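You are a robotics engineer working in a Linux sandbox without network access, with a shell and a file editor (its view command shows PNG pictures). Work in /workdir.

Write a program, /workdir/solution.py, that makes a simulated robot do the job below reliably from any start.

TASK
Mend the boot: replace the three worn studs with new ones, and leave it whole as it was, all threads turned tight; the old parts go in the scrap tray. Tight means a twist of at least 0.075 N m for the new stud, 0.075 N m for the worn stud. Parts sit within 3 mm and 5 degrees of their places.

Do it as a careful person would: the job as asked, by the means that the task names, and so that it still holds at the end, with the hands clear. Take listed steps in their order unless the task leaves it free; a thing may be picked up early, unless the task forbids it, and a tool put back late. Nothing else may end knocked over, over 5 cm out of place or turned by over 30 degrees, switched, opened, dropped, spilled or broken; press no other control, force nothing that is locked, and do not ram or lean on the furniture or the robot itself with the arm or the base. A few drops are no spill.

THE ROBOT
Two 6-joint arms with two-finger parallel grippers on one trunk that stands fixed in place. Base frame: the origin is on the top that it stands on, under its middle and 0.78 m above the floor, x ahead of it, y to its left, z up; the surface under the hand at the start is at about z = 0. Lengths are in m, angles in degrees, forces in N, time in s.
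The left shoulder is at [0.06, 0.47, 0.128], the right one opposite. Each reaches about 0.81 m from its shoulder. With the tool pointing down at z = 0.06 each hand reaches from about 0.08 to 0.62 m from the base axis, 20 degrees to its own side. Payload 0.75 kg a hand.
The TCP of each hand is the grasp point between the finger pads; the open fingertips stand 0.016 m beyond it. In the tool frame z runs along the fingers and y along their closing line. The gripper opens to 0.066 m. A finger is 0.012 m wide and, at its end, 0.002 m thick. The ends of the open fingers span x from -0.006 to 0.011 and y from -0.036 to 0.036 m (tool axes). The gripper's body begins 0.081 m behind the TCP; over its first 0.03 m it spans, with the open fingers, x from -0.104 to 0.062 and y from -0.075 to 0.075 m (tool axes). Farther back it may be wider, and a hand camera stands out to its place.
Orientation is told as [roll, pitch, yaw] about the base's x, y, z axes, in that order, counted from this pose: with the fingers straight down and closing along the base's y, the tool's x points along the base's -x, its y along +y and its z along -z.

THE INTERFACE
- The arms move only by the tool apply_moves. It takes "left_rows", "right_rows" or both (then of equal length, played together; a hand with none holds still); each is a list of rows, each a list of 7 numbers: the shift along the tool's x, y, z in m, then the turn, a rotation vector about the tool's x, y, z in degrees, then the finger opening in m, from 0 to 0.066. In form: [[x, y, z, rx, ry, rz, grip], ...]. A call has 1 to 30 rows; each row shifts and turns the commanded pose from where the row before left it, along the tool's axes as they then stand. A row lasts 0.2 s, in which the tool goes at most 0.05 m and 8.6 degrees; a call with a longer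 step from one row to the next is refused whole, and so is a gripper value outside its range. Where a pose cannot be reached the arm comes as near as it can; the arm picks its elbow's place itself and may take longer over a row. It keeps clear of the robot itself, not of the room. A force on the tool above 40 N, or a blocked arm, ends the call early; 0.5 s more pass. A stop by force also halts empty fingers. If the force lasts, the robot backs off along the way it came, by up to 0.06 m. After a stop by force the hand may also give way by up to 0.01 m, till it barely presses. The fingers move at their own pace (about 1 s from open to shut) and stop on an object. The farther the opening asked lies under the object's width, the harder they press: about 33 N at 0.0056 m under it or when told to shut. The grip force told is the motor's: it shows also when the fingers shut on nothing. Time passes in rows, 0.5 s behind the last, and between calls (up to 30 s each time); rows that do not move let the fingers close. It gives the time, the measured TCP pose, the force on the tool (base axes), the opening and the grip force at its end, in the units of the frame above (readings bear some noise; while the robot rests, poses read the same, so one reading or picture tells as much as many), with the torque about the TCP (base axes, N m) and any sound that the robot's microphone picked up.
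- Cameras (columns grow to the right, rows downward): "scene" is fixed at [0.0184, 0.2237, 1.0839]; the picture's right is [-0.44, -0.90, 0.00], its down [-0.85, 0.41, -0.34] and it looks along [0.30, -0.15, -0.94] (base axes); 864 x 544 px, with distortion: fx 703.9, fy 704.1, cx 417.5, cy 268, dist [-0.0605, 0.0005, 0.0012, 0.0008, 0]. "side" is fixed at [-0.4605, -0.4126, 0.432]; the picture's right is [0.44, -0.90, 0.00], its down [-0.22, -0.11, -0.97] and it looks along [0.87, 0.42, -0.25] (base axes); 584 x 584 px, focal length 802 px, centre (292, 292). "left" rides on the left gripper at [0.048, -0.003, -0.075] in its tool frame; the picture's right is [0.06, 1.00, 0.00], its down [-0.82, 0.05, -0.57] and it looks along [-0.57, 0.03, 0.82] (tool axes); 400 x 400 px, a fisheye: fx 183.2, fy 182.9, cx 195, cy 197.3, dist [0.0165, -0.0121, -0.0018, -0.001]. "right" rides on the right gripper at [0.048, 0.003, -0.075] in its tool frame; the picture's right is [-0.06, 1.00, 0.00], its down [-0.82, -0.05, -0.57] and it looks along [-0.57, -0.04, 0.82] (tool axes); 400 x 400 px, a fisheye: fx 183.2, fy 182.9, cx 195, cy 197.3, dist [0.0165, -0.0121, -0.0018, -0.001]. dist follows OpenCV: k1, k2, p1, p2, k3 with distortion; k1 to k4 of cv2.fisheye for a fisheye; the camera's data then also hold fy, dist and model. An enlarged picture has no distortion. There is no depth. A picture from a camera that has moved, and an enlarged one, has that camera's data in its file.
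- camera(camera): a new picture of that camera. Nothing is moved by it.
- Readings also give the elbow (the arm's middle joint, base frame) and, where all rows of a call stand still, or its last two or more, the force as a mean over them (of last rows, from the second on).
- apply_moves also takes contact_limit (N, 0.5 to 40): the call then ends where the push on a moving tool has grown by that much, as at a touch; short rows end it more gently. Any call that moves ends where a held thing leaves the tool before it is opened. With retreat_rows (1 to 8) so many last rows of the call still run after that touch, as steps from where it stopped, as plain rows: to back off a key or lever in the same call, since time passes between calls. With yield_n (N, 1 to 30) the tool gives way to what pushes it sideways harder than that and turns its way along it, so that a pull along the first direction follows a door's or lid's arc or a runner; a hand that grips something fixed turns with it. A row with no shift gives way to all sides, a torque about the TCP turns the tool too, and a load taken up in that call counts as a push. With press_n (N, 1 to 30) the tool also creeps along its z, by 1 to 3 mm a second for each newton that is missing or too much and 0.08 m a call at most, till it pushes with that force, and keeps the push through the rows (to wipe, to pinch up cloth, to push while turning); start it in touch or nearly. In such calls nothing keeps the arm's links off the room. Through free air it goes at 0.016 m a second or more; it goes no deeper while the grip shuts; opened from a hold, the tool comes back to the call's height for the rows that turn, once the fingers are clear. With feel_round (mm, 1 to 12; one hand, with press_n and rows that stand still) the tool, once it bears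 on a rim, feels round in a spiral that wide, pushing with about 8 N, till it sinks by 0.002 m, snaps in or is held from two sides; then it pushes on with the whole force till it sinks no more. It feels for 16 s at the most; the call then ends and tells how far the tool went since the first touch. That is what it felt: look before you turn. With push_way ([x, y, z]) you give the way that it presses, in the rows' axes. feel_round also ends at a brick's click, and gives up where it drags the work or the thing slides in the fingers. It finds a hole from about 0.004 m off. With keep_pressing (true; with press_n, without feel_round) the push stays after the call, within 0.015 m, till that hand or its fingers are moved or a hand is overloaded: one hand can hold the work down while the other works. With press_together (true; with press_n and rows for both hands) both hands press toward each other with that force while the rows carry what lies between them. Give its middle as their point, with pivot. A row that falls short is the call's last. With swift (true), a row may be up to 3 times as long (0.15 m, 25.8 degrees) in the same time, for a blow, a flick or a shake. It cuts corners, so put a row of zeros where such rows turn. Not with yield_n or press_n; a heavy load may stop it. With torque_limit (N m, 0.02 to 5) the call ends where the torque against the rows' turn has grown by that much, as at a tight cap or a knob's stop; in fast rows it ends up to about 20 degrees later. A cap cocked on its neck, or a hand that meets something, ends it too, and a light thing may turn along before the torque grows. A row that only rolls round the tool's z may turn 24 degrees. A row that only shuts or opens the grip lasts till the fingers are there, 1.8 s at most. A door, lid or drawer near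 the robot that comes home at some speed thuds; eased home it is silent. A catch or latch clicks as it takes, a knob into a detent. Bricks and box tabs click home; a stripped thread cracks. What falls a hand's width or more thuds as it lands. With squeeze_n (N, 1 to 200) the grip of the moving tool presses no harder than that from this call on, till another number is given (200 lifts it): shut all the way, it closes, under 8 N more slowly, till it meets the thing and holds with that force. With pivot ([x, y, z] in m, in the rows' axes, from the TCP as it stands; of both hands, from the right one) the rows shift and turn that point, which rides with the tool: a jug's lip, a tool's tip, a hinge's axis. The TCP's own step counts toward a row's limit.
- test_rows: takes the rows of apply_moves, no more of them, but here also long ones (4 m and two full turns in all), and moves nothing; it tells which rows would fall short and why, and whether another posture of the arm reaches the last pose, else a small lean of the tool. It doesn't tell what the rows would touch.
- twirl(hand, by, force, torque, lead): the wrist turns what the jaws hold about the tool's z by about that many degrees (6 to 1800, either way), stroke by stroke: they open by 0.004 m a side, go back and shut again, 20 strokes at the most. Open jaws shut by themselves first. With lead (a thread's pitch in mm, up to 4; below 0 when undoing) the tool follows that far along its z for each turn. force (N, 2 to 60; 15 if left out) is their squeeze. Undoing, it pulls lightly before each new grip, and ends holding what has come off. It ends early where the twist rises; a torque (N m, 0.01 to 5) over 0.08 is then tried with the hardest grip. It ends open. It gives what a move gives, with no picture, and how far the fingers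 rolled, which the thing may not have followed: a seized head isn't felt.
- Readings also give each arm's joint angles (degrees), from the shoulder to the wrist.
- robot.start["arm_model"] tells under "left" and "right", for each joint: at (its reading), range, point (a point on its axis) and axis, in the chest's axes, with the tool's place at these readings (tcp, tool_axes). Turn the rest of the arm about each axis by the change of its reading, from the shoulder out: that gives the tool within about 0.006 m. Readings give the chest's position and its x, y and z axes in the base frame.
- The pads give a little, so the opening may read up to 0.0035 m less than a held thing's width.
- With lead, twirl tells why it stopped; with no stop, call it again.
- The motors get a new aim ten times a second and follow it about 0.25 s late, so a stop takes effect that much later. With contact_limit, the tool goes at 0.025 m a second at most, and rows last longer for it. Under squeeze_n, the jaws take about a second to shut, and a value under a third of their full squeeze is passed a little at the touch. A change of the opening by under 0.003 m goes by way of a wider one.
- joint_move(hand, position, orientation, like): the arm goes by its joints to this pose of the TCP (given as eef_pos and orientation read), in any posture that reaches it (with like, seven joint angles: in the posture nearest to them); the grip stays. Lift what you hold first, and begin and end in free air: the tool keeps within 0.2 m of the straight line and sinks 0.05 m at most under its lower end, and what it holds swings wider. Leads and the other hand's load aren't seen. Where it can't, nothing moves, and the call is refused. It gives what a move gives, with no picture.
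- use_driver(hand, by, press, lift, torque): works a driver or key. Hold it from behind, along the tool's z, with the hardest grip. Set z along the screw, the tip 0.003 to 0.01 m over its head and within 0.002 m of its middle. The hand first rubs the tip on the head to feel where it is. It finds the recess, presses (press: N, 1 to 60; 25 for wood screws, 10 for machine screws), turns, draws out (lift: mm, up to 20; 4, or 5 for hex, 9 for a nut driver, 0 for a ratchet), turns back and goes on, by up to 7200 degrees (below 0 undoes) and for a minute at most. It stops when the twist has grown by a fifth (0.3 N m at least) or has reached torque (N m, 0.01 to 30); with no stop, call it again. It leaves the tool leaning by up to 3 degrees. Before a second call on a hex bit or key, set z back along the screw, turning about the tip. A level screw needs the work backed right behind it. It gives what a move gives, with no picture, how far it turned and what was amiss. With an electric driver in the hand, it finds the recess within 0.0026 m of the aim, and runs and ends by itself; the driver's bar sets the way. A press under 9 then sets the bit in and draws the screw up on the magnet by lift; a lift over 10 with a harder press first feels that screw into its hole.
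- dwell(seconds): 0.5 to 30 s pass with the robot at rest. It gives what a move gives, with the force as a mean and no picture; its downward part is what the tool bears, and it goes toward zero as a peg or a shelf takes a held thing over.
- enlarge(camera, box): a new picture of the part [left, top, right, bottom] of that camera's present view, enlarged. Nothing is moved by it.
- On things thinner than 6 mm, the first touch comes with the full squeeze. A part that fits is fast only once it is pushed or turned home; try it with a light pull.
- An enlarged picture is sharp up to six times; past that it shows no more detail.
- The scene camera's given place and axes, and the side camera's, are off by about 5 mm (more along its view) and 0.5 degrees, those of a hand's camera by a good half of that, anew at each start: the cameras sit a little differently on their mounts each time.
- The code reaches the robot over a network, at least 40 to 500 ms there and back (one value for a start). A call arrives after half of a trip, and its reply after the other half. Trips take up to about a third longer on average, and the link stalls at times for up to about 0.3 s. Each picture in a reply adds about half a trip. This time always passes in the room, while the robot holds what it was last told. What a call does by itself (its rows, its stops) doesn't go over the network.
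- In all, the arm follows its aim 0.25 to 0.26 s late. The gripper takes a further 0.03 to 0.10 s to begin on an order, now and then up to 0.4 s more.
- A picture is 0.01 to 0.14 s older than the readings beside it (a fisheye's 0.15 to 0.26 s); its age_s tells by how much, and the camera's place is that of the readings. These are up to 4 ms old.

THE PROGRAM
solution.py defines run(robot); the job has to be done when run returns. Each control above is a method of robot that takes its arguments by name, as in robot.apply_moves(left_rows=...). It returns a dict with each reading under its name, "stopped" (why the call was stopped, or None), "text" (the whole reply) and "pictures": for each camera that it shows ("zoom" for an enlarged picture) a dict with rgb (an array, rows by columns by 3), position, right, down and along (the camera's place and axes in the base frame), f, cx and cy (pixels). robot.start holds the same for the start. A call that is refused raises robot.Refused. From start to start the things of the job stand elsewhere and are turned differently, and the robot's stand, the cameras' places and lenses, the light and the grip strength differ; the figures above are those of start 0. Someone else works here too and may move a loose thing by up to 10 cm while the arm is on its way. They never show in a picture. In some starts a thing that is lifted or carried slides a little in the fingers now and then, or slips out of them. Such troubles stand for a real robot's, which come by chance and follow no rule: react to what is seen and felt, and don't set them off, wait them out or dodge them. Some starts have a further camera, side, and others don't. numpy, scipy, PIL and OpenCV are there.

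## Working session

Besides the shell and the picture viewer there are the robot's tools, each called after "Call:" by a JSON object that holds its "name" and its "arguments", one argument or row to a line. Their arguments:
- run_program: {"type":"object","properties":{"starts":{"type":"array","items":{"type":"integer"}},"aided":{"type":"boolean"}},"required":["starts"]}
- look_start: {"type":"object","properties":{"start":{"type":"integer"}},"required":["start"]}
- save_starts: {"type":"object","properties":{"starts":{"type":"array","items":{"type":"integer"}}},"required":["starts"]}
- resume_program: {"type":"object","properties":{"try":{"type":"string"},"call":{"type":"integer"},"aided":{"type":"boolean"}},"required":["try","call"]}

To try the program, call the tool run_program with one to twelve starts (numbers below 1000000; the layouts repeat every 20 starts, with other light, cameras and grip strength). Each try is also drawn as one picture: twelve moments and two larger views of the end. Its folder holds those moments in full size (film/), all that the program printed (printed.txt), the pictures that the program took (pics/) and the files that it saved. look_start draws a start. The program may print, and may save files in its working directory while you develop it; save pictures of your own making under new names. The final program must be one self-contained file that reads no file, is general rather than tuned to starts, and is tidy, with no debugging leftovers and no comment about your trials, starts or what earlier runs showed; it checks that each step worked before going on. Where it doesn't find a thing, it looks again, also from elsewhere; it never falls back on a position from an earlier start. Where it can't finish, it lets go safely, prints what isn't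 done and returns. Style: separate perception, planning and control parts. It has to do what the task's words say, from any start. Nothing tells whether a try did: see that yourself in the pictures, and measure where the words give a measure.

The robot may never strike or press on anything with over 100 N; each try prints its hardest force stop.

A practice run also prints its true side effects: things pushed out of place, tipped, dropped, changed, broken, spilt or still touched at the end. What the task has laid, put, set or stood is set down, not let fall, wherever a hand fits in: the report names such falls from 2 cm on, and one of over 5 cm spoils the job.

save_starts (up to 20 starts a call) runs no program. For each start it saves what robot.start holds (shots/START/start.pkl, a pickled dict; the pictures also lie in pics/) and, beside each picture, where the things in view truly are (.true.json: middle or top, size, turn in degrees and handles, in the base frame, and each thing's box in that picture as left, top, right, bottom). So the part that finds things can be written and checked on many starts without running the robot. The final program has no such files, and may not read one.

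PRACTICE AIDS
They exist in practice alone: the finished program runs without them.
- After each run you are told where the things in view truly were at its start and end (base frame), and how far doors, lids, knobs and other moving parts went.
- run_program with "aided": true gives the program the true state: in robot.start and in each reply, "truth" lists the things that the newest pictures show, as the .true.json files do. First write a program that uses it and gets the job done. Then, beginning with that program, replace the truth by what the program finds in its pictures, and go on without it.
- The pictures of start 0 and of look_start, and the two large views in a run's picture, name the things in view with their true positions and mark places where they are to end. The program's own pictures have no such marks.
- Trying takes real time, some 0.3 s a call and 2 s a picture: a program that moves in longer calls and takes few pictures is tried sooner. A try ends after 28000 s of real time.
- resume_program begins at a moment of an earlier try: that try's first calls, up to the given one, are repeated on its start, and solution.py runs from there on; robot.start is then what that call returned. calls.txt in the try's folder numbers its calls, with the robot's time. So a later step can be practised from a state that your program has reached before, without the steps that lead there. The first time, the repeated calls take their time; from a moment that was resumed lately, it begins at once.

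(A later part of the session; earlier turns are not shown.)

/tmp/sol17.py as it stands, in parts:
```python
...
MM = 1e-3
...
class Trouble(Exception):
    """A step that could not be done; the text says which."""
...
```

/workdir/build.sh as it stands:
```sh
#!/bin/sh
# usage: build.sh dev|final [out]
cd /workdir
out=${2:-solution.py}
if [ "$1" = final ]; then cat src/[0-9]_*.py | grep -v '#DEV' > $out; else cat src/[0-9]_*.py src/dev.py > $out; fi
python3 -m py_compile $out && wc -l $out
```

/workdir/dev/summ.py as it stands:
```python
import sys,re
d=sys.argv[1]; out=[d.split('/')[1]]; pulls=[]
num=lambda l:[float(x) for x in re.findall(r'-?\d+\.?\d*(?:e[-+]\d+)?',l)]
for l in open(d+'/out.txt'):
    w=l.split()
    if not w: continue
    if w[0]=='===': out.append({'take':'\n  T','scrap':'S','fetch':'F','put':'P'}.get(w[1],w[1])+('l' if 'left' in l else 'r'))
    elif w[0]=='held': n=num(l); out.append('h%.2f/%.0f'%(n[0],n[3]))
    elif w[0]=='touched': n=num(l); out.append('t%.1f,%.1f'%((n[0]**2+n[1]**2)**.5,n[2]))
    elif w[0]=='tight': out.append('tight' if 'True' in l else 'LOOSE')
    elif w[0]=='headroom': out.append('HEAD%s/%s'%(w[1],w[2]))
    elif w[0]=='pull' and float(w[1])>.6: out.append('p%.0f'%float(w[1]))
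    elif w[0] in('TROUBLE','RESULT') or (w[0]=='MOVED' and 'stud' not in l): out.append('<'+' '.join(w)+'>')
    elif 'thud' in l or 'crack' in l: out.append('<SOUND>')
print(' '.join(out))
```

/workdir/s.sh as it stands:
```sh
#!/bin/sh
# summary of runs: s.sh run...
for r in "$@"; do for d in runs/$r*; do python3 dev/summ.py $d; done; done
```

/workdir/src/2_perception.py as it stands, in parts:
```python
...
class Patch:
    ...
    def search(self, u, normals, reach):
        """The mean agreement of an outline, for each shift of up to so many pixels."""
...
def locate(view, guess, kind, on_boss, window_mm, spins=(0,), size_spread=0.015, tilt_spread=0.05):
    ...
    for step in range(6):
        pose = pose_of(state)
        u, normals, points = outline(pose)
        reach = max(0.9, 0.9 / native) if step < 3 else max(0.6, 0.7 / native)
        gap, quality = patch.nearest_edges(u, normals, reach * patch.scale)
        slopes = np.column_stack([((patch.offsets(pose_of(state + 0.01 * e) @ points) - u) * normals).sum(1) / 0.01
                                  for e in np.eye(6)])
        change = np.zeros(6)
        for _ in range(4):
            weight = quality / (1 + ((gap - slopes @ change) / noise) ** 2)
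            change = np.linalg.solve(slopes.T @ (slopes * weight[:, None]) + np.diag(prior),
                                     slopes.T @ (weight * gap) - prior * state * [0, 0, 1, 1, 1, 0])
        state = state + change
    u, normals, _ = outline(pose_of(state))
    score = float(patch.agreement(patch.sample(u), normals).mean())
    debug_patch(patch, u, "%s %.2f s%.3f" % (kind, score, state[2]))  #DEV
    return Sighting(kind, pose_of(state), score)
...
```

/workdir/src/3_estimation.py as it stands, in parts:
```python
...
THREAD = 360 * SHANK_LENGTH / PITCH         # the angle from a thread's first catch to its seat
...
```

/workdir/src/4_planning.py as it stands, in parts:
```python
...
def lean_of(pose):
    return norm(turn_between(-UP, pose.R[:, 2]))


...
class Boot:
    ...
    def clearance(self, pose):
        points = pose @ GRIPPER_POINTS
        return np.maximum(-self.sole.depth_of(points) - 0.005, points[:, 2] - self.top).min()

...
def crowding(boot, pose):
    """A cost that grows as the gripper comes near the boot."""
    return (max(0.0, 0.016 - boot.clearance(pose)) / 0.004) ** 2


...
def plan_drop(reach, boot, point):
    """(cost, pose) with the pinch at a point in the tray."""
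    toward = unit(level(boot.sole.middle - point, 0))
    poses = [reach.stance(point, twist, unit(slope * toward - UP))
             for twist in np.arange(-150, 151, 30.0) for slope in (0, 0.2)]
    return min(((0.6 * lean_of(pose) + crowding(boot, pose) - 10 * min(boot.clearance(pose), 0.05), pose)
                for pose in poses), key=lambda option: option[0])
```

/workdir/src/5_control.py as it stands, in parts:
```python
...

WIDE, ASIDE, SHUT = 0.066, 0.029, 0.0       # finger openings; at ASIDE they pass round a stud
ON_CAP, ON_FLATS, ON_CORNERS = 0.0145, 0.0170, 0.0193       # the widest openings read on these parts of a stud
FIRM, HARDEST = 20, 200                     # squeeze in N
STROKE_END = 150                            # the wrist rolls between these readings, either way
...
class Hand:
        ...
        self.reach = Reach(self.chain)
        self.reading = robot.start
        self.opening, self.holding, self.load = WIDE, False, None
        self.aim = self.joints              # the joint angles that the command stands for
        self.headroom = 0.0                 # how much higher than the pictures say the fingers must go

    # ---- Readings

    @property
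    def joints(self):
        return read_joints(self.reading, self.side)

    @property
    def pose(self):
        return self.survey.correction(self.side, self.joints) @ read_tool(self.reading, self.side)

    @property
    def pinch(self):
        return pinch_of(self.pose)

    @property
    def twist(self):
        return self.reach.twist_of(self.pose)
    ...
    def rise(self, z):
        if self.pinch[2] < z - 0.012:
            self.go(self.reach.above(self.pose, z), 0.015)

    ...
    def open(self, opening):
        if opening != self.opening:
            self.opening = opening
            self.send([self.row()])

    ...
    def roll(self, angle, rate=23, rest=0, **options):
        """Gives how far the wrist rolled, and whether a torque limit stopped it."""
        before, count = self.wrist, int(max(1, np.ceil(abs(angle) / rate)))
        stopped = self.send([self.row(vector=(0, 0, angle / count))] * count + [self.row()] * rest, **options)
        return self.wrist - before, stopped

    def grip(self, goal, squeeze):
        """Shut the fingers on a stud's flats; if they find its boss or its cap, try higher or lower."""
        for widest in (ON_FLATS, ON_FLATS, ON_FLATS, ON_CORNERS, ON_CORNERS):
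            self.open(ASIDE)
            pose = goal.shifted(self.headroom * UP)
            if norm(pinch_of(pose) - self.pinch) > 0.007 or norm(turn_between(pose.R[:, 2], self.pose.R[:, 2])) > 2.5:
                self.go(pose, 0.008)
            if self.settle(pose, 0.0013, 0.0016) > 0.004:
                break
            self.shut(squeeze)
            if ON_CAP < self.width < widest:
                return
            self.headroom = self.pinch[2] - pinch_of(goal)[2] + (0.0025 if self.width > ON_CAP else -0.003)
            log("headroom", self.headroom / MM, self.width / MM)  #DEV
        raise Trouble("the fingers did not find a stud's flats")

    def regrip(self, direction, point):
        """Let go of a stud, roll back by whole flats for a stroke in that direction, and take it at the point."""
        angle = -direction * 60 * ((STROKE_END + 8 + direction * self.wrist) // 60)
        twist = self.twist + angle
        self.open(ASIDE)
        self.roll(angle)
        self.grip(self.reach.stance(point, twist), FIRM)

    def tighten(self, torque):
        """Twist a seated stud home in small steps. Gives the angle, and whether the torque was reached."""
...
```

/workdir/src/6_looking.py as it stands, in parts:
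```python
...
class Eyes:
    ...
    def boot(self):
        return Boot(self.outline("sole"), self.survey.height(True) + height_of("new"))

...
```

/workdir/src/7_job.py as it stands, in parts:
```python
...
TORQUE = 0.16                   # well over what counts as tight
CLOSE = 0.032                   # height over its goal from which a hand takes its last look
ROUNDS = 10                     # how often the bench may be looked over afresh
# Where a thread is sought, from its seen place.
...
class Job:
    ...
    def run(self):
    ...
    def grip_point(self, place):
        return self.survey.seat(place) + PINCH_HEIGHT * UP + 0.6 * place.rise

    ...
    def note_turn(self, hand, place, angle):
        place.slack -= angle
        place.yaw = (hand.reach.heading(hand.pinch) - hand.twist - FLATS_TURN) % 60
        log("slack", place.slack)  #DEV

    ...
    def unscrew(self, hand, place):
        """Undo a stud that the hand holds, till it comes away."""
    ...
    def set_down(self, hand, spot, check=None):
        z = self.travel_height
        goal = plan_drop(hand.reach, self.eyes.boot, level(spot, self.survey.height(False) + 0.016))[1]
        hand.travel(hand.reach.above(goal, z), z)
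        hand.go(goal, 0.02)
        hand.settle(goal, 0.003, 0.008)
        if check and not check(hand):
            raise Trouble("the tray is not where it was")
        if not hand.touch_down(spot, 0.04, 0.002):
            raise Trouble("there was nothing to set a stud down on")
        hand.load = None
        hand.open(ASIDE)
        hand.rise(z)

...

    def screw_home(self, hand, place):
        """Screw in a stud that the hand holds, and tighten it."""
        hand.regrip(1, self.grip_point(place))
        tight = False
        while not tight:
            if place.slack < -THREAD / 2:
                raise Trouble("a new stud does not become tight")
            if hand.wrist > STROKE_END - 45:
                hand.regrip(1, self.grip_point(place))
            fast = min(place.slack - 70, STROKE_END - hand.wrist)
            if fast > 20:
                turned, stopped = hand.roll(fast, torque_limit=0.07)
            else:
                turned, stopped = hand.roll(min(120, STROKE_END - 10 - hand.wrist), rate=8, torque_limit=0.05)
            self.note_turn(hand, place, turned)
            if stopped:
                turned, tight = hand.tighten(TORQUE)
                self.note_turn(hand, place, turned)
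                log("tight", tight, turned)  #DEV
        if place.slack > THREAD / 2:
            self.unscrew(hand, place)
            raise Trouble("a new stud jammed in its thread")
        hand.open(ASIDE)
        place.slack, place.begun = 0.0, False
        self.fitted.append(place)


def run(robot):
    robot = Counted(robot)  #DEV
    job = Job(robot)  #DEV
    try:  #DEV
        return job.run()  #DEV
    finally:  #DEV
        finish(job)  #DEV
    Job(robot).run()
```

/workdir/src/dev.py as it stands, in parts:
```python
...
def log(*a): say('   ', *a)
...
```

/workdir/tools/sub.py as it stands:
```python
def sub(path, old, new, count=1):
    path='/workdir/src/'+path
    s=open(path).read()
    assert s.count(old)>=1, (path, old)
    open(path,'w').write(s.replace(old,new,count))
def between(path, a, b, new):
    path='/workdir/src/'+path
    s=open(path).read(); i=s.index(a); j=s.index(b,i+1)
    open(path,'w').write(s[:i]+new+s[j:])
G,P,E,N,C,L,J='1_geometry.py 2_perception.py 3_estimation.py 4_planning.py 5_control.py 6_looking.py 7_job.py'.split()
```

```bash
cd /workdir && PYTHONPATH=tools python3 - <<'E'
from sub import *
sub(C,'''WIDE, ASIDE, SHUT = 0.066, 0.029, 0.0       # finger openings; at ASIDE they pass round a stud
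ON_CAP, ON_FLATS, ON_CORNERS = 0.0145, 0.0170, 0.0193       # the widest openings read on these parts of a stud
''','''WIDE, ASIDE, AJAR, SHUT = 0.066, 0.033, 0.025, 0.0          # finger openings; at ASIDE they pass round a stud
ON_CAP, ON_FLATS, ON_CORNERS = 0.0145, 0.0168, 0.0193       # the widest openings read on these parts of a stud
''')
sub(C,'''    @property
    def lift(self):''','''    @property
    def on_flats(self):
        """Whether both pads lie on a stud's flats; a leaning hand reads them wider."""
        return self.width < ON_FLATS + 0.007 * abs(self.pose.R[2, 1])

    @property
    def lift(self):''')
sub(C,'''        for widest in (ON_FLATS, ON_FLATS, ON_FLATS, ON_CORNERS, ON_CORNERS):''','''        for _ in range(4):''')
sub(C,'''ON_CAP < self.width < widest''','''ON_CAP < self.width < ON_CORNERS''')
sub(C,'''"""Shut the fingers on a stud's flats; if''','''"""Shut the fingers on a stud's six-sided part; if''')
sub(N,'''(0.6 * lean_of(pose) + crowding(boot, pose) - 10 * min(boot.clearance(pose), 0.05), pose)
                for pose in poses)''','''(lean_of(pose) + 20 * abs(pose.R[2, 1]) + crowding(boot, pose)
                 - 10 * min(boot.clearance(pose), 0.05), pose) for pose in poses)''')
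sub(J,'''        hand.load = None
        hand.open(ASIDE)
        hand.rise(z)''','''        hand.load = None
        hand.open(AJAR)
        hand.rise(z)''')
between(J,'''    def screw_home(self''','''def run(robot)''','''    def screw_home(self, hand, place):
        """Screw in a stud that the hand holds, and tighten it."""
        hand.regrip(1, self.grip_point(place))
        if not any(self.tightening_stroke(hand, place) for _ in range(MOST_STROKES)):
            raise Trouble("a new stud does not become tight")
        if place.slack > THREAD / 2:
            self.unscrew(hand, place)
            raise Trouble("a new stud jammed in its thread")
        hand.open(ASIDE)
        place.slack, place.begun = 0.0, False
        self.fitted.append(place)

    def tightening_stroke(self, hand, place):
        """Turn a stud in, slowly where its seat is near; gives whether it is tight."""
        if hand.wrist > STROKE_END - 45:
            hand.regrip(1, self.grip_point(place))
        fast = min(place.slack - 70, STROKE_END - hand.wrist)
        if fast > 20:
            turned, stopped = hand.roll(fast, torque_limit=0.07)
        else:
            turned, stopped = hand.roll(min(120, STROKE_END - 10 - hand.wrist), rate=8, torque_limit=0.05)
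        self.note_turn(hand, place, turned)
        if not stopped:
            return False
        if not hand.on_flats:           # the twist may be that of a finger on the boss
            log("headroom", hand.headroom / MM, hand.width / MM)  #DEV
            hand.headroom += 0.0015
            hand.regrip(1, self.grip_point(place))
            return False
        turned, tight = hand.tighten(TORQUE)
        self.note_turn(hand, place, turned)
        log("tight", tight, turned)  #DEV
        return tight


''')
sub(J,'''ROUNDS = 10 ''','''MOST_STROKES = 24               # for one stud; about nine are needed
ROUNDS = 10 ''')
E
sh build.sh dev; python3 - <<'E'
import re,glob,numpy as np
W=[]
for f in glob.glob('/workdir/runs/02[23]_*/out.txt'):
    for l in open(f):
        m=re.search(r"torque_limit.*lean ([\d.]+) w(-?\d+) el\d+ g([\d.]+) F.*Tz ([-\d.]+) stopped",l)
        if m: W.append([float(x) for x in m.groups()])
W=np.array(W); print(len(W)); print(W[np.argsort(-W[:,2])[:10]]); print(np.percentile(W[:,3],[0,10,50,90,100]))
E
```

```text
1850 solution.py
36
[[ 1.23e+01 -9.50e+01  1.69e+01 -1.10e-01]
 [ 1.20e+01 -9.80e+01  1.66e+01 -1.40e-01]
 [ 1.24e+01 -9.50e+01  1.65e+01 -1.20e-01]
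 [ 1.24e+01 -9.50e+01  1.63e+01 -1.20e-01]
 [ 1.13e+01  1.39e+02  1.61e+01 -1.00e-01]
 [ 9.00e-01  1.35e+02  1.60e+01 -1.20e-01]
 [ 4.00e-01 -9.30e+01  1.60e+01 -1.00e-01]
 [ 6.00e-01 -9.60e+01  1.60e+01 -9.00e-02]
 [ 3.00e-01 -9.60e+01  1.59e+01 -1.30e-01]
 [ 1.10e+00  1.36e+02  1.59e+01 -8.00e-02]]
[-0.17  -0.145 -0.12  -0.085  0.02 ]
```

```bash
cd /workdir && cat > dev/carry.py <<'E'
"""Offset of the truly held stud from the read pinch along the tool, while carried (jumps = slides)."""
import re,sys,glob
for d in sum([sorted(glob.glob('runs/%s*'%a)) for a in sys.argv[1:]],[]):
    rows=[]; out=None
    for l in open(d+'/out.txt'):
        if '=== fetch' in l or '=== scrap' in l: out=[]; rows.append(out); 
        if ('slack' in l or '=== take' in l): out=None
        m=re.search(r" ([lr]) n\d+ .*?\[\s*([-\d.]+)\s+([-\d.]+)\s+([-\d.]+)\s*\] lean ([\d.]+).* g([\d.]+) .*\[\('(?:new |worn)', \[([-\d.]+), ([-\d.]+), ([\d.]+)\]",l)
        if m and out is not None and 13<float(m[6])<18: out.append(float(m[4])-float(m[9])*1e3)
    print(d[5:],' | '.join('%.0f..%.0f j%.1f'%(r[0],r[-1],max(b-a for a,b in zip(r,r[1:]))) for r in rows if len(r)>1))
E
python3 dev/carry.py 022 023
```

```text
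022_start210 -9..-7 j1.6 | -9..-7 j0.8 | -3..-4 j0.9 | -4..-5 j1.1 | -1..-0 j1.7 | -7..-3 j2.9
022_start216 -4..-6 j1.5 | -3..-4 j0.7 | -4..-3 j1.1 | -4..-4 j2.0 | -3..-2 j188.0 | -3..-4 j0.9
022_start219 -5..-7 j0.7 | -7..-9 j0.8 | -6..-6 j0.9 | -6..-7 j1.0 | -4..-3 j184.6 | -3..-4 j1.3
022_start233 -1..-2 j0.8 | -4..-6 j0.7 | -4..-4 j1.2 | -5..-4 j1.4 | 1..2 j1.6 | -2..0 j1.9
023_start301 -3..-1 j1.0 | -4..-5 j1.0 | -2..-4 j1.0 | -2..-2 j0.9 | -0..0 j0.7 | -1..-2 j0.9
023_start302 -6..-4 j1.4 | -8..-6 j1.4 | -3..0 j3.2 | -3..2 j2.4 | -1..-2 j0.6 | -3..2 j3.6
023_start303 -1..1 j2.1 | -4..-3 j0.8 | -2..-2 j0.8 | -3..-2 j0.9 | 2..0 j0.9 | -3..-3 j1.3
023_start304 -6..-7 j0.4 | -4..-2 j3.0 | -1..-1 j0.9 | -2..1 j1.1 | 0..0 j0.6 | -0..2 j1.9
023_start305 -7..-10 j0.8 | -5..-4 j2.0 | -4..-3 j0.7 | -2..-2 j0.7 | -2..-0 j2.1 | -3..-2 j1.2
023_start306 -2..-4 j1.1 | -3..-2 j1.6 | -2..-2 j0.6 | -2..-0 j0.9 | -1..3 j2.9 | -4..-3 j1.5
023_start307 -1..1 j1.2 | -5..-5 j0.7 | -2..-1 j2.0 | -4..-4 j1.7 | -5..-5 j0.7 | -3..-3 j0.9
023_start308 -8..-12 j0.7 | -10..-6 j2.5 | -6..-4 j1.9 | -9..-8 j1.4 | -1..-3 j0.5 | -5..-5 j1.2
```

Call:
{"name": "run_program", "arguments": {
  "starts": [409,411,412,414,415,417,418,400,410,413],
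  "aided": true
}}

```text
start 409: the program ran to its end; ended at 1042 s after 589 calls; force stops 0; side effects: none; picture: runs/024_start409/film.png
truly, at the start (base frame, m): new stud middle [0.405, 0.035, 0.148], turned 180.0 degrees; new stud middle [0.255, 0.09, 0.032], turned 180.0 degrees; new stud middle [0.255, 0.043, 0.032], turned 180.0 degrees; new stud middle [0.35, -0.091, 0.148], turned 180.0 degrees; new stud middle [0.412, -0.151, 0.148], turned 180.0 degrees; new stud middle [0.255, -0.004, 0.032], turned 180.0 degrees; worn stud middle [0.36, 0.035, 0.145], turned 180.0 degrees; worn stud middle [0.414, -0.091, 0.145], turned 180.0 degrees; worn stud middle [0.352, -0.151, 0.145], turned 180.0 degrees; scrap tray top [0.268, -0.19, 0.016], turned 180.0 degrees; black football boot middle [0.383, -0.071, 0.078], turned 180.0 degrees; scrap tray middle [0.268, -0.19, 0.023], turned 180.0 degrees; microfibre cloth middle [0.37, 0.57, 0.006]; iron last middle [0.33, -0.07, 0.051], turned 180.0 degrees; sponge middle [0.29, 0.3, 0.016]; loafer middle [0.36, -0.42, 0.042], turned 0.0 degrees
truly, at the end (base frame, m): new stud middle [0.405, 0.035, 0.148], turned -180.0 degrees; new stud middle [0.36, 0.035, 0.148], turned -155.0 degrees; new stud middle [0.414, -0.091, 0.148], turned -113.0 degrees; new stud middle [0.35, -0.091, 0.148], turned 180.0 degrees; new stud middle [0.412, -0.151, 0.148], turned 180.0 degrees; new stud middle [0.352, -0.151, 0.148], turned -172.0 degrees; worn stud middle [0.245, -0.156, 0.024], turned -119.0 degrees; worn stud middle [0.26, -0.19, 0.026], turned -60.0 degrees; worn stud middle [0.261, -0.219, 0.026], turned -71.0 degrees; scrap tray top [0.268, -0.19, 0.016], turned 180.0 degrees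; loafer middle [0.36, -0.42, 0.042], turned 0.0 degrees; loafer middle [0.36, -0.54, 0.042], turned 0.0 degrees; microfibre cloth middle [0.37, 0.57, 0.006]; sponge middle [0.29, 0.3, 0.016]; nail brush middle [0.45, 0.3, 0.017], turned 10.0 degrees; spray bottle trigger middle [0.616, 0.262, 0.225], turned to -0.0 degrees (shut 0.0, open 20.0)
truly, parts that move: spray bottle trigger turns from 0 (shut) to 20 (open) degrees: -0 at the start, -0 to -0 on the way, -0 at the end
The boot is mended.

start 411: the program ran to its end; ended at 1116 s after 578 calls; force stops 0; side effects: none; picture: runs/024_start411/film.png
truly, at the start (base frame, m): new stud middle [0.405, 0.135, 0.148], turned 180.0 degrees; new stud middle [0.255, 0.19, 0.032], turned 180.0 degrees; new stud middle [0.255, 0.143, 0.032], turned 180.0 degrees; new stud middle [0.35, 0.009, 0.148], turned 180.0 degrees; new stud middle [0.412, -0.051, 0.148], turned 180.0 degrees; new stud middle [0.255, 0.096, 0.032], turned 180.0 degrees; worn stud middle [0.36, 0.135, 0.145], turned 180.0 degrees; worn stud middle [0.414, 0.009, 0.145], turned 180.0 degrees; worn stud middle [0.352, -0.051, 0.145], turned 180.0 degrees; scrap tray top [0.268, -0.09, 0.016], turned 180.0 degrees; black football boot middle [0.383, 0.029, 0.078], turned 180.0 degrees; scrap tray middle [0.268, -0.09, 0.023], turned 180.0 degrees; iron last middle [0.33, 0.03, 0.051], turned 180.0 degrees; loafer middle [0.36, -0.32, 0.042], turned 0.0 degrees; sponge middle [0.29, 0.4, 0.016]; spray bottle trigger middle [0.616, 0.362, 0.225], turned to -0.0 degrees (shut 0.0, open 20.0)
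truly, at the end (base frame, m): new stud middle [0.405, 0.135, 0.148], turned 180.0 degrees; new stud middle [0.414, 0.009, 0.148], turned -149.0 degrees; new stud middle [0.36, 0.135, 0.148], turned 92.0 degrees; new stud middle [0.35, 0.009, 0.148], turned 180.0 degrees; new stud middle [0.412, -0.051, 0.148], turned 180.0 degrees; new stud middle [0.352, -0.051, 0.148], turned -150.0 degrees; worn stud middle [0.259, -0.061, 0.026], turned 110.0 degrees; worn stud middle [0.259, -0.084, 0.024], turned 123.0 degrees; worn stud middle [0.277, -0.118, 0.026], turned -62.0 degrees; scrap tray top [0.268, -0.09, 0.016], turned 180.0 degrees; loafer middle [0.36, -0.44, 0.042], turned 0.0 degrees; sponge middle [0.29, 0.4, 0.016]; loafer middle [0.36, -0.32, 0.042], turned 0.0 degrees; spray bottle trigger middle [0.616, 0.362, 0.225], turned to -0.0 degrees (shut 0.0, open 20.0); nail brush middle [0.45, 0.4, 0.017], turned 10.0 degrees; microfibre cloth middle [0.37, 0.67, 0.006]
truly, parts that move: spray bottle trigger turns from 0 (shut) to 20 (open) degrees: -0 at the start, -0 to -0 on the way, -0 at the end
The boot is mended.

start 412: the program ran to its end; ended at 1078 s after 561 calls; force stops 0; side effects: none; picture: runs/024_start412/film.png
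truly, at the start (base frame, m): new stud middle [0.405, 0.135, 0.148], turned 180.0 degrees; new stud middle [0.255, 0.19, 0.032], turned 180.0 degrees; new stud middle [0.255, 0.143, 0.032], turned 180.0 degrees; new stud middle [0.35, 0.009, 0.148], turned 180.0 degrees; new stud middle [0.412, -0.051, 0.148], turned 180.0 degrees; new stud middle [0.255, 0.096, 0.032], turned 180.0 degrees; worn stud middle [0.36, 0.135, 0.145], turned 180.0 degrees; worn stud middle [0.414, 0.009, 0.145], turned 180.0 degrees; worn stud middle [0.352, -0.051, 0.145], turned 180.0 degrees; scrap tray top [0.268, -0.09, 0.016], turned 180.0 degrees; black football boot middle [0.383, 0.029, 0.078], turned 180.0 degrees; scrap tray middle [0.268, -0.09, 0.023], turned 180.0 degrees; iron last middle [0.33, 0.03, 0.051], turned 180.0 degrees; loafer middle [0.36, -0.32, 0.042], turned 0.0 degrees; sponge middle [0.29, 0.4, 0.016]; middle drawer of the bench middle [0.19, 0.05, -0.127], slid to 0.0 (shut 0.0, open 0.36)
truly, at the end (base frame, m): new stud middle [0.405, 0.135, 0.148], turned -180.0 degrees; new stud middle [0.36, 0.135, 0.148], turned -132.0 degrees; new stud middle [0.414, 0.009, 0.148], turned 105.0 degrees; new stud middle [0.35, 0.009, 0.148], turned 180.0 degrees; new stud middle [0.412, -0.051, 0.148], turned 180.0 degrees; new stud middle [0.352, -0.051, 0.148], turned -150.0 degrees; worn stud middle [0.258, -0.061, 0.026], turned 50.0 degrees; worn stud middle [0.269, -0.089, 0.026], turned -28.0 degrees; worn stud middle [0.257, -0.119, 0.026], turned -60.0 degrees; scrap tray top [0.268, -0.09, 0.016], turned -180.0 degrees; loafer middle [0.36, -0.44, 0.042], turned 0.0 degrees; sponge middle [0.29, 0.4, 0.016]; loafer middle [0.36, -0.32, 0.042],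 turned 0.0 degrees; nail brush middle [0.45, 0.4, 0.017], turned 10.0 degrees; spray bottle trigger middle [0.616, 0.362, 0.225], turned to -0.0 degrees (shut 0.0, open 20.0); microfibre cloth middle [0.37, 0.67, 0.006]
truly, parts that move: middle drawer of the bench slides from 0 (shut) to 360 (open) mm: 0 at the start, 0 to 0 on the way, 0 at the end; spray bottle trigger turns from 0 (shut) to 20 (open) degrees: -0 at the start, -0 to -0 on the way, -0 at the end
The boot is mended.

start 414: the program ran to its end; ended at 989 s after 530 calls; force stops 0; side effects: none; picture: runs/024_start414/film.png
truly, at the start (base frame, m): new stud middle [0.405, 0.135, 0.148], turned 180.0 degrees; new stud middle [0.255, 0.19, 0.032], turned 180.0 degrees; new stud middle [0.255, 0.143, 0.032], turned 180.0 degrees; new stud middle [0.35, 0.009, 0.148], turned 180.0 degrees; new stud middle [0.412, -0.051, 0.148], turned 180.0 degrees; new stud middle [0.255, 0.096, 0.032], turned 180.0 degrees; worn stud middle [0.36, 0.135, 0.145], turned 180.0 degrees; worn stud middle [0.414, 0.009, 0.145], turned 180.0 degrees; worn stud middle [0.352, -0.051, 0.145], turned 180.0 degrees; scrap tray top [0.268, -0.09, 0.016], turned 180.0 degrees; black football boot middle [0.383, 0.029, 0.078], turned 180.0 degrees; scrap tray middle [0.268, -0.09, 0.023], turned 180.0 degrees; iron last middle [0.33, 0.03, 0.051], turned 180.0 degrees; loafer middle [0.36, -0.32, 0.042], turned 0.0 degrees; sponge middle [0.29, 0.4, 0.016]; spray bottle trigger middle [0.616, 0.362, 0.225], turned to -0.0 degrees (shut 0.0, open 20.0)
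truly, at the end (base frame, m): new stud middle [0.405, 0.135, 0.148], turned 180.0 degrees; new stud middle [0.36, 0.135, 0.148], turned -133.0 degrees; new stud middle [0.414, 0.009, 0.148], turned 103.0 degrees; new stud middle [0.35, 0.009, 0.148], turned 180.0 degrees; new stud middle [0.412, -0.051, 0.148], turned 180.0 degrees; new stud middle [0.352, -0.051, 0.148], turned -150.0 degrees; worn stud middle [0.262, -0.045, 0.024], turned 173.0 degrees; worn stud middle [0.27, -0.085, 0.024], turned 126.0 degrees; worn stud middle [0.259, -0.119, 0.026], turned -60.0 degrees; scrap tray top [0.268, -0.09, 0.016], turned 180.0 degrees; loafer middle [0.36, -0.44, 0.042], turned 0.0 degrees; sponge middle [0.29, 0.4, 0.016]; loafer middle [0.36, -0.32, 0.042], turned 0.0 degrees; nail brush middle [0.45, 0.4, 0.017], turned 10.0 degrees; spray bottle trigger middle [0.616, 0.362, 0.225], turned to -0.0 degrees (shut 0.0, open 20.0); microfibre cloth middle [0.37, 0.67, 0.006]
truly, parts that move: spray bottle trigger turns from 0 (shut) to 20 (open) degrees: -0 at the start, -0 to -0 on the way, -0 at the end
The boot is mended.

start 415: the program ran to its end; ended at 1087 s after 572 calls; force stops 0; side effects: none; picture: runs/024_start415/film.png
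truly, at the start (base frame, m): new stud middle [0.405, 0.135, 0.148], turned 180.0 degrees; new stud middle [0.255, 0.19, 0.032], turned 180.0 degrees; new stud middle [0.255, 0.143, 0.032], turned 180.0 degrees; new stud middle [0.35, 0.009, 0.148], turned 180.0 degrees; new stud middle [0.412, -0.051, 0.148], turned 180.0 degrees; new stud middle [0.255, 0.096, 0.032], turned 180.0 degrees; worn stud middle [0.36, 0.135, 0.145], turned 180.0 degrees; worn stud middle [0.414, 0.009, 0.145], turned 180.0 degrees; worn stud middle [0.352, -0.051, 0.145], turned 180.0 degrees; scrap tray top [0.268, -0.09, 0.016], turned 180.0 degrees; black football boot middle [0.383, 0.029, 0.078], turned 180.0 degrees; scrap tray middle [0.268, -0.09, 0.023], turned 180.0 degrees; iron last middle [0.33, 0.03, 0.051], turned 180.0 degrees; loafer middle [0.36, -0.32, 0.042], turned 0.0 degrees; sponge middle [0.29, 0.4, 0.016]; spray bottle trigger middle [0.616, 0.362, 0.225], turned to -0.0 degrees (shut 0.0, open 20.0)
truly, at the end (base frame, m): new stud middle [0.405, 0.135, 0.148], turned -180.0 degrees; new stud middle [0.414, 0.009, 0.148], turned -146.0 degrees; new stud middle [0.36, 0.135, 0.148], turned 107.0 degrees; new stud middle [0.35, 0.009, 0.148], turned -180.0 degrees; new stud middle [0.412, -0.051, 0.148], turned -180.0 degrees; new stud middle [0.352, -0.051, 0.148], turned -150.0 degrees; worn stud middle [0.26, -0.055, 0.026], turned 111.0 degrees; worn stud middle [0.273, -0.081, 0.024], turned -171.0 degrees; worn stud middle [0.259, -0.116, 0.026], turned -60.0 degrees; scrap tray top [0.268, -0.089, 0.016], turned 180.0 degrees; loafer middle [0.36, -0.44, 0.042], turned 0.0 degrees; sponge middle [0.29, 0.4, 0.016]; loafer middle [0.36, -0.32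, 0.042], turned 0.0 degrees; nail brush middle [0.45, 0.4, 0.017], turned 10.0 degrees; spray bottle trigger middle [0.616, 0.362, 0.225], turned to -0.0 degrees (shut 0.0, open 20.0); microfibre cloth middle [0.37, 0.67, 0.006]
truly, parts that move: spray bottle trigger turns from 0 (shut) to 20 (open) degrees: -0 at the start, -0 to -0 on the way, -0 at the end
The boot is mended.

start 417: the program ran to its end; ended at 971 s after 552 calls; force stops 0; side effects: none; picture: runs/024_start417/film.png
truly, at the start (base frame, m): new stud middle [0.405, 0.135, 0.148], turned 180.0 degrees; new stud middle [0.255, 0.19, 0.032], turned 180.0 degrees; new stud middle [0.255, 0.143, 0.032], turned 180.0 degrees; new stud middle [0.35, 0.009, 0.148], turned 180.0 degrees; new stud middle [0.412, -0.051, 0.148], turned 180.0 degrees; new stud middle [0.255, 0.096, 0.032], turned 180.0 degrees; worn stud middle [0.36, 0.135, 0.145], turned 180.0 degrees; worn stud middle [0.414, 0.009, 0.145], turned 180.0 degrees; worn stud middle [0.352, -0.051, 0.145], turned 180.0 degrees; scrap tray top [0.268, -0.09, 0.016], turned 180.0 degrees; black football boot middle [0.383, 0.029, 0.078], turned 180.0 degrees; scrap tray middle [0.268, -0.09, 0.023], turned 180.0 degrees; iron last middle [0.33, 0.03, 0.051], turned 180.0 degrees; loafer middle [0.36, -0.32, 0.042], turned 0.0 degrees; sponge middle [0.29, 0.4, 0.016]; spray bottle trigger middle [0.616, 0.362, 0.225], turned to -0.0 degrees (shut 0.0, open 20.0)
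truly, at the end (base frame, m): new stud middle [0.405, 0.135, 0.148], turned -180.0 degrees; new stud middle [0.414, 0.009, 0.148], turned -137.0 degrees; new stud middle [0.36, 0.135, 0.148], turned 107.0 degrees; new stud middle [0.35, 0.009, 0.148], turned -180.0 degrees; new stud middle [0.412, -0.051, 0.148], turned -180.0 degrees; new stud middle [0.352, -0.051, 0.148], turned -150.0 degrees; worn stud middle [0.253, -0.066, 0.024], turned 127.0 degrees; worn stud middle [0.27, -0.089, 0.026], turned 52.0 degrees; worn stud middle [0.263, -0.122, 0.026], turned -60.0 degrees; scrap tray top [0.269, -0.09, 0.016], turned -180.0 degrees; loafer middle [0.36, -0.44, 0.042], turned 0.0 degrees; sponge middle [0.29, 0.4, 0.016]; loafer middle [0.36, -0.32, 0.042], turned 0.0 degrees; nail brush middle [0.45, 0.4, 0.017], turned 10.0 degrees; spray bottle trigger middle [0.616, 0.362, 0.225], turned to -0.0 degrees (shut 0.0, open 20.0); microfibre cloth middle [0.37, 0.67, 0.006]
truly, parts that move: spray bottle trigger turns from 0 (shut) to 20 (open) degrees: -0 at the start, -0 to -0 on the way, -0 at the end; middle drawer of the bench slides from 0 (shut) to 360 (open) mm: 0 at the start, 0 to 0 on the way, 0 at the end
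The boot is mended.

start 418: the program ran to its end; ended at 961 s after 534 calls; force stops 0; side effects: none; picture: runs/024_start418/film.png
truly, at the start (base frame, m): new stud middle [0.405, 0.135, 0.148], turned 180.0 degrees; new stud middle [0.255, 0.19, 0.032], turned 180.0 degrees; new stud middle [0.255, 0.143, 0.032], turned 180.0 degrees; new stud middle [0.35, 0.009, 0.148], turned 180.0 degrees; new stud middle [0.412, -0.051, 0.148], turned 180.0 degrees; new stud middle [0.255, 0.096, 0.032], turned 180.0 degrees; worn stud middle [0.36, 0.135, 0.145], turned 180.0 degrees; worn stud middle [0.414, 0.009, 0.145], turned 180.0 degrees; worn stud middle [0.352, -0.051, 0.145], turned 180.0 degrees; scrap tray top [0.268, -0.09, 0.016], turned 180.0 degrees; black football boot middle [0.383, 0.029, 0.078], turned 180.0 degrees; loafer middle [0.36, -0.44, 0.042], turned 0.0 degrees; iron last middle [0.33, 0.03, 0.051], turned 180.0 degrees; loafer middle [0.36, -0.32, 0.042], turned 0.0 degrees; scrap tray middle [0.268, -0.09, 0.023], turned 180.0 degrees; sponge middle [0.29, 0.4, 0.016]
truly, at the end (base frame, m): new stud middle [0.405, 0.135, 0.148], turned 180.0 degrees; new stud middle [0.414, 0.009, 0.148], turned -152.0 degrees; new stud middle [0.36, 0.135, 0.148], turned 107.0 degrees; new stud middle [0.35, 0.009, 0.148], turned 180.0 degrees; new stud middle [0.412, -0.051, 0.148], turned 180.0 degrees; new stud middle [0.352, -0.051, 0.148], turned -151.0 degrees; worn stud middle [0.271, -0.063, 0.024], turned -31.0 degrees; worn stud middle [0.281, -0.084, 0.024], turned -111.0 degrees; worn stud middle [0.272, -0.111, 0.026], turned -62.0 degrees; scrap tray top [0.269, -0.09, 0.016], turned 180.0 degrees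; loafer middle [0.36, -0.44, 0.042], turned 0.0 degrees; sponge middle [0.29, 0.4, 0.016]; loafer middle [0.36, -0.32, 0.042], turned 0.0 degrees; nail brush middle [0.45, 0.4, 0.017], turned 10.0 degrees; spray bottle trigger middle [0.616, 0.363, 0.225], turned to -0.0 degrees (shut 0.0, open 20.0); microfibre cloth middle [0.37, 0.67, 0.006]
truly, parts that move: spray bottle trigger turns from 0 (shut) to 20 (open) degrees: -0 at the start, -0 to -0 on the way, -0 at the end
The boot is mended.

start 400: the program ran to its end; ended at 941 s after 546 calls; force stops 0; side effects: none; picture: runs/024_start400/film.png
truly, at the start (base frame, m): new stud middle [0.405, 0.035, 0.148], turned 180.0 degrees; new stud middle [0.255, 0.09, 0.032], turned 180.0 degrees; new stud middle [0.255, 0.043, 0.032], turned 180.0 degrees; new stud middle [0.35, -0.091, 0.148], turned 180.0 degrees; new stud middle [0.412, -0.151, 0.148], turned 180.0 degrees; new stud middle [0.255, -0.004, 0.032], turned 180.0 degrees; worn stud middle [0.36, 0.035, 0.145], turned 180.0 degrees; worn stud middle [0.414, -0.091, 0.145], turned 180.0 degrees; worn stud middle [0.352, -0.151, 0.145], turned 180.0 degrees; scrap tray top [0.268, -0.19, 0.016], turned 180.0 degrees; black football boot middle [0.383, -0.071, 0.078], turned 180.0 degrees; scrap tray middle [0.268, -0.19, 0.023], turned 180.0 degrees; microfibre cloth middle [0.37, 0.57, 0.006]; iron last middle [0.33, -0.07, 0.051], turned 180.0 degrees; sponge middle [0.29, 0.3, 0.016]; nail brush middle [0.45, 0.3, 0.017], turned 10.0 degrees
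truly, at the end (base frame, m): new stud middle [0.405, 0.035, 0.148], turned -180.0 degrees; new stud middle [0.36, 0.035, 0.148], turned -138.0 degrees; new stud middle [0.414, -0.091, 0.148], turned -98.0 degrees; new stud middle [0.35, -0.091, 0.148], turned -180.0 degrees; new stud middle [0.412, -0.151, 0.148], turned -180.0 degrees; new stud middle [0.352, -0.151, 0.148], turned -157.0 degrees; worn stud middle [0.276, -0.201, 0.026], turned 52.0 degrees; worn stud middle [0.259, -0.18, 0.026], turned -64.0 degrees; worn stud middle [0.258, -0.219, 0.026], turned -72.0 degrees; scrap tray top [0.269, -0.189, 0.016], turned -180.0 degrees; loafer middle [0.36, -0.42, 0.042], turned 0.0 degrees; loafer middle [0.36, -0.54, 0.042], turned 0.0 degrees; microfibre cloth middle [0.37, 0.57, 0.006]; sponge middle [0.29, 0.3, 0.016]; nail brush middle [0.45, 0.3, 0.017], turned 10.0 degrees; spray bottle trigger middle [0.616, 0.262, 0.225], turned to -0.0 degrees (shut 0.0, open 20.0)
truly, parts that move: spray bottle trigger turns from 0 (shut) to 20 (open) degrees: -0 at the start, -0 to -0 on the way, -0 at the end
Looking over the bench again: a stud slipped out of the fingers
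The boot is mended.

start 410: the program ran to its end; ended at 1011 s after 509 calls; force stops 0; side effects: none; picture: runs/024_start410/film.png
truly, at the start (base frame, m): new stud middle [0.405, 0.085, 0.148], turned 180.0 degrees; new stud middle [0.255, 0.14, 0.032], turned 180.0 degrees; new stud middle [0.255, 0.093, 0.032], turned 180.0 degrees; new stud middle [0.35, -0.041, 0.148], turned 180.0 degrees; new stud middle [0.412, -0.101, 0.148], turned 180.0 degrees; new stud middle [0.255, 0.046, 0.032], turned 180.0 degrees; worn stud middle [0.36, 0.085, 0.145], turned 180.0 degrees; worn stud middle [0.414, -0.041, 0.145], turned 180.0 degrees; worn stud middle [0.352, -0.101, 0.145], turned 180.0 degrees; scrap tray top [0.268, -0.14, 0.016], turned 180.0 degrees; black football boot middle [0.383, -0.021, 0.078], turned 180.0 degrees; scrap tray middle [0.268, -0.14, 0.023], turned 180.0 degrees; iron last middle [0.33, -0.02, 0.051], turned 180.0 degrees; loafer middle [0.36, -0.37, 0.042], turned 0.0 degrees; sponge middle [0.29, 0.35, 0.016]; spray bottle trigger middle [0.616, 0.313, 0.225], turned to -0.0 degrees (shut 0.0, open 20.0)
truly, at the end (base frame, m): new stud middle [0.405, 0.085, 0.148], turned -180.0 degrees; new stud middle [0.255, 0.14, 0.032], turned -180.0 degrees; new stud middle [0.414, -0.041, 0.148], turned -170.0 degrees; new stud middle [0.35, -0.041, 0.148], turned -180.0 degrees; new stud middle [0.413, -0.101, 0.148], turned -180.0 degrees; new stud middle [0.353, -0.101, 0.148], turned -154.0 degrees; worn stud middle [0.276, -0.137, 0.024], turned -24.0 degrees; worn stud middle [0.256, -0.133, 0.024], turned -66.0 degrees; worn stud middle [0.26, -0.167, 0.026], turned -63.0 degrees; scrap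 tray top [0.269, -0.14, 0.016], turned -180.0 degrees; loafer middle [0.36, -0.49, 0.042], turned 0.0 degrees; loafer middle [0.36, -0.37, 0.042], turned 0.0 degrees; sponge middle [0.29, 0.35, 0.016]; nail brush middle [0.45, 0.35, 0.017], turned 10.0 degrees; microfibre cloth middle [0.37, 0.62, 0.006]; spray bottle trigger middle [0.616, 0.313, 0.225], turned to -0.0 degrees (shut 0.0, open 20.0)
truly, parts that move: spray bottle trigger turns from 0 (shut) to 20 (open) degrees: -0 at the start, -0 to -0 on the way, -0 at the end
Looking over the bench again: the tray is not where it was
Looking over the bench again: the tray is not where it was
Looking over the bench again: the tray is not where it was
Looking over the bench again: the tray is not where it was
Looking over the bench again: the tray is not where it was
Looking over the bench again: the tray is not where it was
Looking over the bench again: the tray is not where it was
Looking over the bench again: the tray is not where it was
Looking over the bench again: the tray is not where it was
Looking over the bench again: the tray is not where it was
Not done: 1 new studs are not in the boot and tight; 1 worn studs are not in the tray

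start 413: the program ran to its end; ended at 976 s after 524 calls; force stops 0; side effects: none; picture: runs/024_start413/film.png
truly, at the start (base frame, m): new stud middle [0.405, 0.035, 0.148], turned 180.0 degrees; new stud middle [0.255, 0.09, 0.032], turned 180.0 degrees; new stud middle [0.255, 0.043, 0.032], turned 180.0 degrees; new stud middle [0.35, -0.091, 0.148], turned 180.0 degrees; new stud middle [0.412, -0.151, 0.148], turned 180.0 degrees; new stud middle [0.255, -0.004, 0.032], turned 180.0 degrees; worn stud middle [0.36, 0.035, 0.145], turned 180.0 degrees; worn stud middle [0.414, -0.091, 0.145], turned 180.0 degrees; worn stud middle [0.352, -0.151, 0.145], turned 180.0 degrees; scrap tray top [0.268, -0.19, 0.016], turned 180.0 degrees; black football boot middle [0.383, -0.071, 0.078], turned 180.0 degrees; scrap tray middle [0.268, -0.19, 0.023], turned 180.0 degrees; iron last middle [0.33, -0.07, 0.051], turned 180.0 degrees; sponge middle [0.29, 0.3, 0.016]; loafer middle [0.36, -0.42, 0.042], turned 0.0 degrees; spray bottle trigger middle [0.616, 0.262, 0.225], turned to -0.0 degrees (shut 0.0, open 20.0)
truly, at the end (base frame, m): new stud middle [0.405, 0.035, 0.148], turned -180.0 degrees; new stud middle [0.36, 0.035, 0.148], turned 160.0 degrees; new stud middle [0.352, -0.151, 0.148], turned -96.0 degrees; new stud middle [0.35, -0.091, 0.148], turned -180.0 degrees; new stud middle [0.412, -0.151, 0.148], turned -180.0 degrees; new stud middle [0.414, -0.091, 0.148], turned -168.0 degrees; worn stud middle [0.256, -0.158, 0.026], turned -90.0 degrees; worn stud middle [0.269, -0.189, 0.026], turned -66.0 degrees; worn stud middle [0.258, -0.218, 0.026], turned -66.0 degrees; scrap tray top [0.268, -0.19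, 0.016], turned 180.0 degrees; loafer middle [0.36, -0.42, 0.042], turned 0.0 degrees; loafer middle [0.36, -0.54, 0.042], turned 0.0 degrees; microfibre cloth middle [0.37, 0.57, 0.006]; sponge middle [0.29, 0.3, 0.016]; nail brush middle [0.45, 0.3, 0.017], turned 10.0 degrees; water jug middle [0.635, 0.42, 0.09], turned -70.0 degrees
truly, parts that move: spray bottle trigger turns from 0 (shut) to 20 (open) degrees: -0 at the start, -0 to -0 on the way, -0 at the end
The boot is mended.
```

```bash
cd /workdir; sh s.sh 024; python3 dev/carry.py 024
```

```text
024_start400 
  Tr p3 Sr Fr Pr h0.58/22 h0.57/23 t1.2,-1.2 tight 
  Tr p4 Sr Fr Pr h0.60/21 h0.56/22 t1.0,-0.9 tight 
  Tr <TROUBLE a stud slipped out of the fingers> 
  Tr p6 Sr Fl Pl h0.56/23 h0.56/24 t0.6,-1.0 tight <RESULT []>
024_start409 
  Tr p1 p6 Sr Fr Pr h0.56/21 h0.58/22 t0.9,-0.4 tight 
  Tr p2 Sr Fr Pr h0.56/21 h0.57/22 t0.6,-2.0 tight 
  Tr p6 Sr Fl Pl h0.60/22 h0.56/23 t0.4,-2.1 t0.2,-0.7 tight <RESULT []>
024_start410 
  Tr p1 p5 Sr Fr Pr h0.56/19 h0.55/19 t1.0,-0.8 tight 
  Tr p5 Sr Fr Pr h0.48/19 h0.57/20 t1.0,-3.4 tight 
  Tl p4 Sl <TROUBLE the tray is not where it was> Sl <TROUBLE the tray is not where it was> Sl <TROUBLE the tray is not where it was> Sl <TROUBLE the tray is not where it was> Sl <TROUBLE the tray is not where it was> Sl <TROUBLE the tray is not where it was> Sl <TROUBLE the tray is not where it was> Sl <TROUBLE the tray is not where it was> Sl <TROUBLE the tray is not where it was> Sl <TROUBLE the tray is not where it was> <RESULT ['1 new studs are not in the boot and tight', '1 worn studs are not in the tray']>
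024_start411 
  Tl p1 p7 Sl Fl Pl h0.61/19 h0.58/20 t1.0,-0.1 t0.3,-0.8 tight 
  Tr p4 Sr Fr Pr h0.56/19 h0.54/20 t1.4,-1.4 tight 
  Tl p6 Sl Fl Pl h0.68/19 h0.70/19 h0.67/19 t0.2,-1.3 tight <RESULT []>
024_start412 
  Tr p5 Sr Fr Pr h0.50/23 h0.52/23 t0.4,0.7 tight 
  Tl p5 Sl Fl Pl h0.52/20 h0.56/20 t0.9,-0.1 tight 
  Tr p1 p5 Sr Fl Pl h0.66/21 h0.70/21 t0.0,-1.7 tight <RESULT []>
024_start413 
  Tr p4 Sr Fr Pr h0.56/20 h0.59/21 t1.0,-1.0 tight 
  Tr p4 Sr Fr Pr h0.57/21 h0.58/22 t0.3,-0.5 tight 
  Tr p1 p4 Sr Fl Pl h0.59/20 h0.55/22 t0.6,-1.6 tight <RESULT []>
024_start414 
  Tl p5 Sl Fl Pl h0.61/18 h0.60/19 t0.9,0.3 t0.8,-0.5 tight 
  Tr p2 p6 Sr Fr Pr h0.54/23 h0.54/23 t1.1,-1.1 tight 
  Tl p3 Sl Fl Pl h0.64/21 h0.66/21 t0.4,-1.7 tight <RESULT []>
024_start415 
  Tl p2 Sl Fl Pl h0.58/22 h0.54/23 t0.8,-0.2 tight 
  Tr p6 Sr Fr Pr h0.57/23 h0.54/23 t1.1,-1.5 tight 
  Tl p2 Sl Fl Pl h0.60/21 h0.66/22 h0.58/23 t0.6,-3.3 tight <RESULT []>
024_start417 
  Tr p5 Sr Fr Pr h0.54/19 h0.54/20 t2.1,-1.1 t0.4,-0.3 tight 
  Tl p2 Sl Fl Pl h0.53/20 h0.56/21 t1.0,-1.6 tight 
  Tl p6 Sl Fl Pl h0.65/20 h0.69/20 t0.3,-1.2 tight <RESULT []>
024_start418 
  Tl p1 p6 Sl Fl Pl h0.58/21 h0.56/21 t0.9,-0.1 tight 
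  Tr p1 p5 Sr Fr Pr h0.55/21 h0.55/22 t1.3,-2.2 tight 
  Tl p5 Sl Fl Pl h0.66/21 h0.69/21 t0.6,-1.0 tight <RESULT []>
024_start400 -2..-3 j0.9 | -0..0 j1.0 | 1..2 j0.9 | -0..0 j1.7 | -1..0 j0.9 | -0..3 j5.0
024_start409 -11..-8 j2.7 | -11..-8 j2.4 | -6..-4 j2.4 | -6..-5 j1.1 | -4..-2 j1.2 | -5..-4 j3.9
024_start410 -4..-2 j1.3 | -2..-2 j0.7 | 1..2 j0.8 | -4..-5 j0.9 | -2..5 j6.1 | 6..5 j5.6 | 6..6 j6.3 | 5..4 j5.4 | 6..5 j5.9 | 5..5 j6.1 | 5..5 j6.6 | 6..5 j6.5 | 5..5 j7.0 | 5..-6 j0.8
024_start411 -7..-11 j0.6 | -8..-8 j0.4 | -6..-5 j2.6 | -10..-7 j1.9 | -4..-3 j0.5 | -6..-7 j0.7
024_start412 -5..-3 j2.2 | -5..-1 j1.4 | -2..-0 j2.1 | -5..-4 j1.1 | -2..-0 j2.5 | -4..-5 j1.6
024_start413 -1..-2 j0.8 | -0..-1 j0.7 | 1..1 j0.6 | -2..-1 j2.2 | -2..-3 j0.6 | 2..2 j2.5
024_start414 -10..-11 j0.9 | -8..-10 j0.5 | -4..-4 j0.6 | -4..-2 j0.8 | -2..-2 j1.0 | -4..-4 j0.7
024_start415 -7..-7 j0.8 | -5..-4 j1.3 | -2..-2 j0.6 | -3..-2 j0.9 | -3..-4 j0.9 | -4..-2 j1.4
024_start417 -7..-6 j1.6 | -9..-7 j0.8 | -4..-1 j0.8 | -4..-5 j0.7 | -3..2 j1.8 | -4..-4 j1.0
024_start418 -4..-3 j0.6 | -5..-3 j1.8 | -4..-2 j3.0 | -4..-3 j1.0 | -3..-2 j1.2 | -4..-2 j1.0
```

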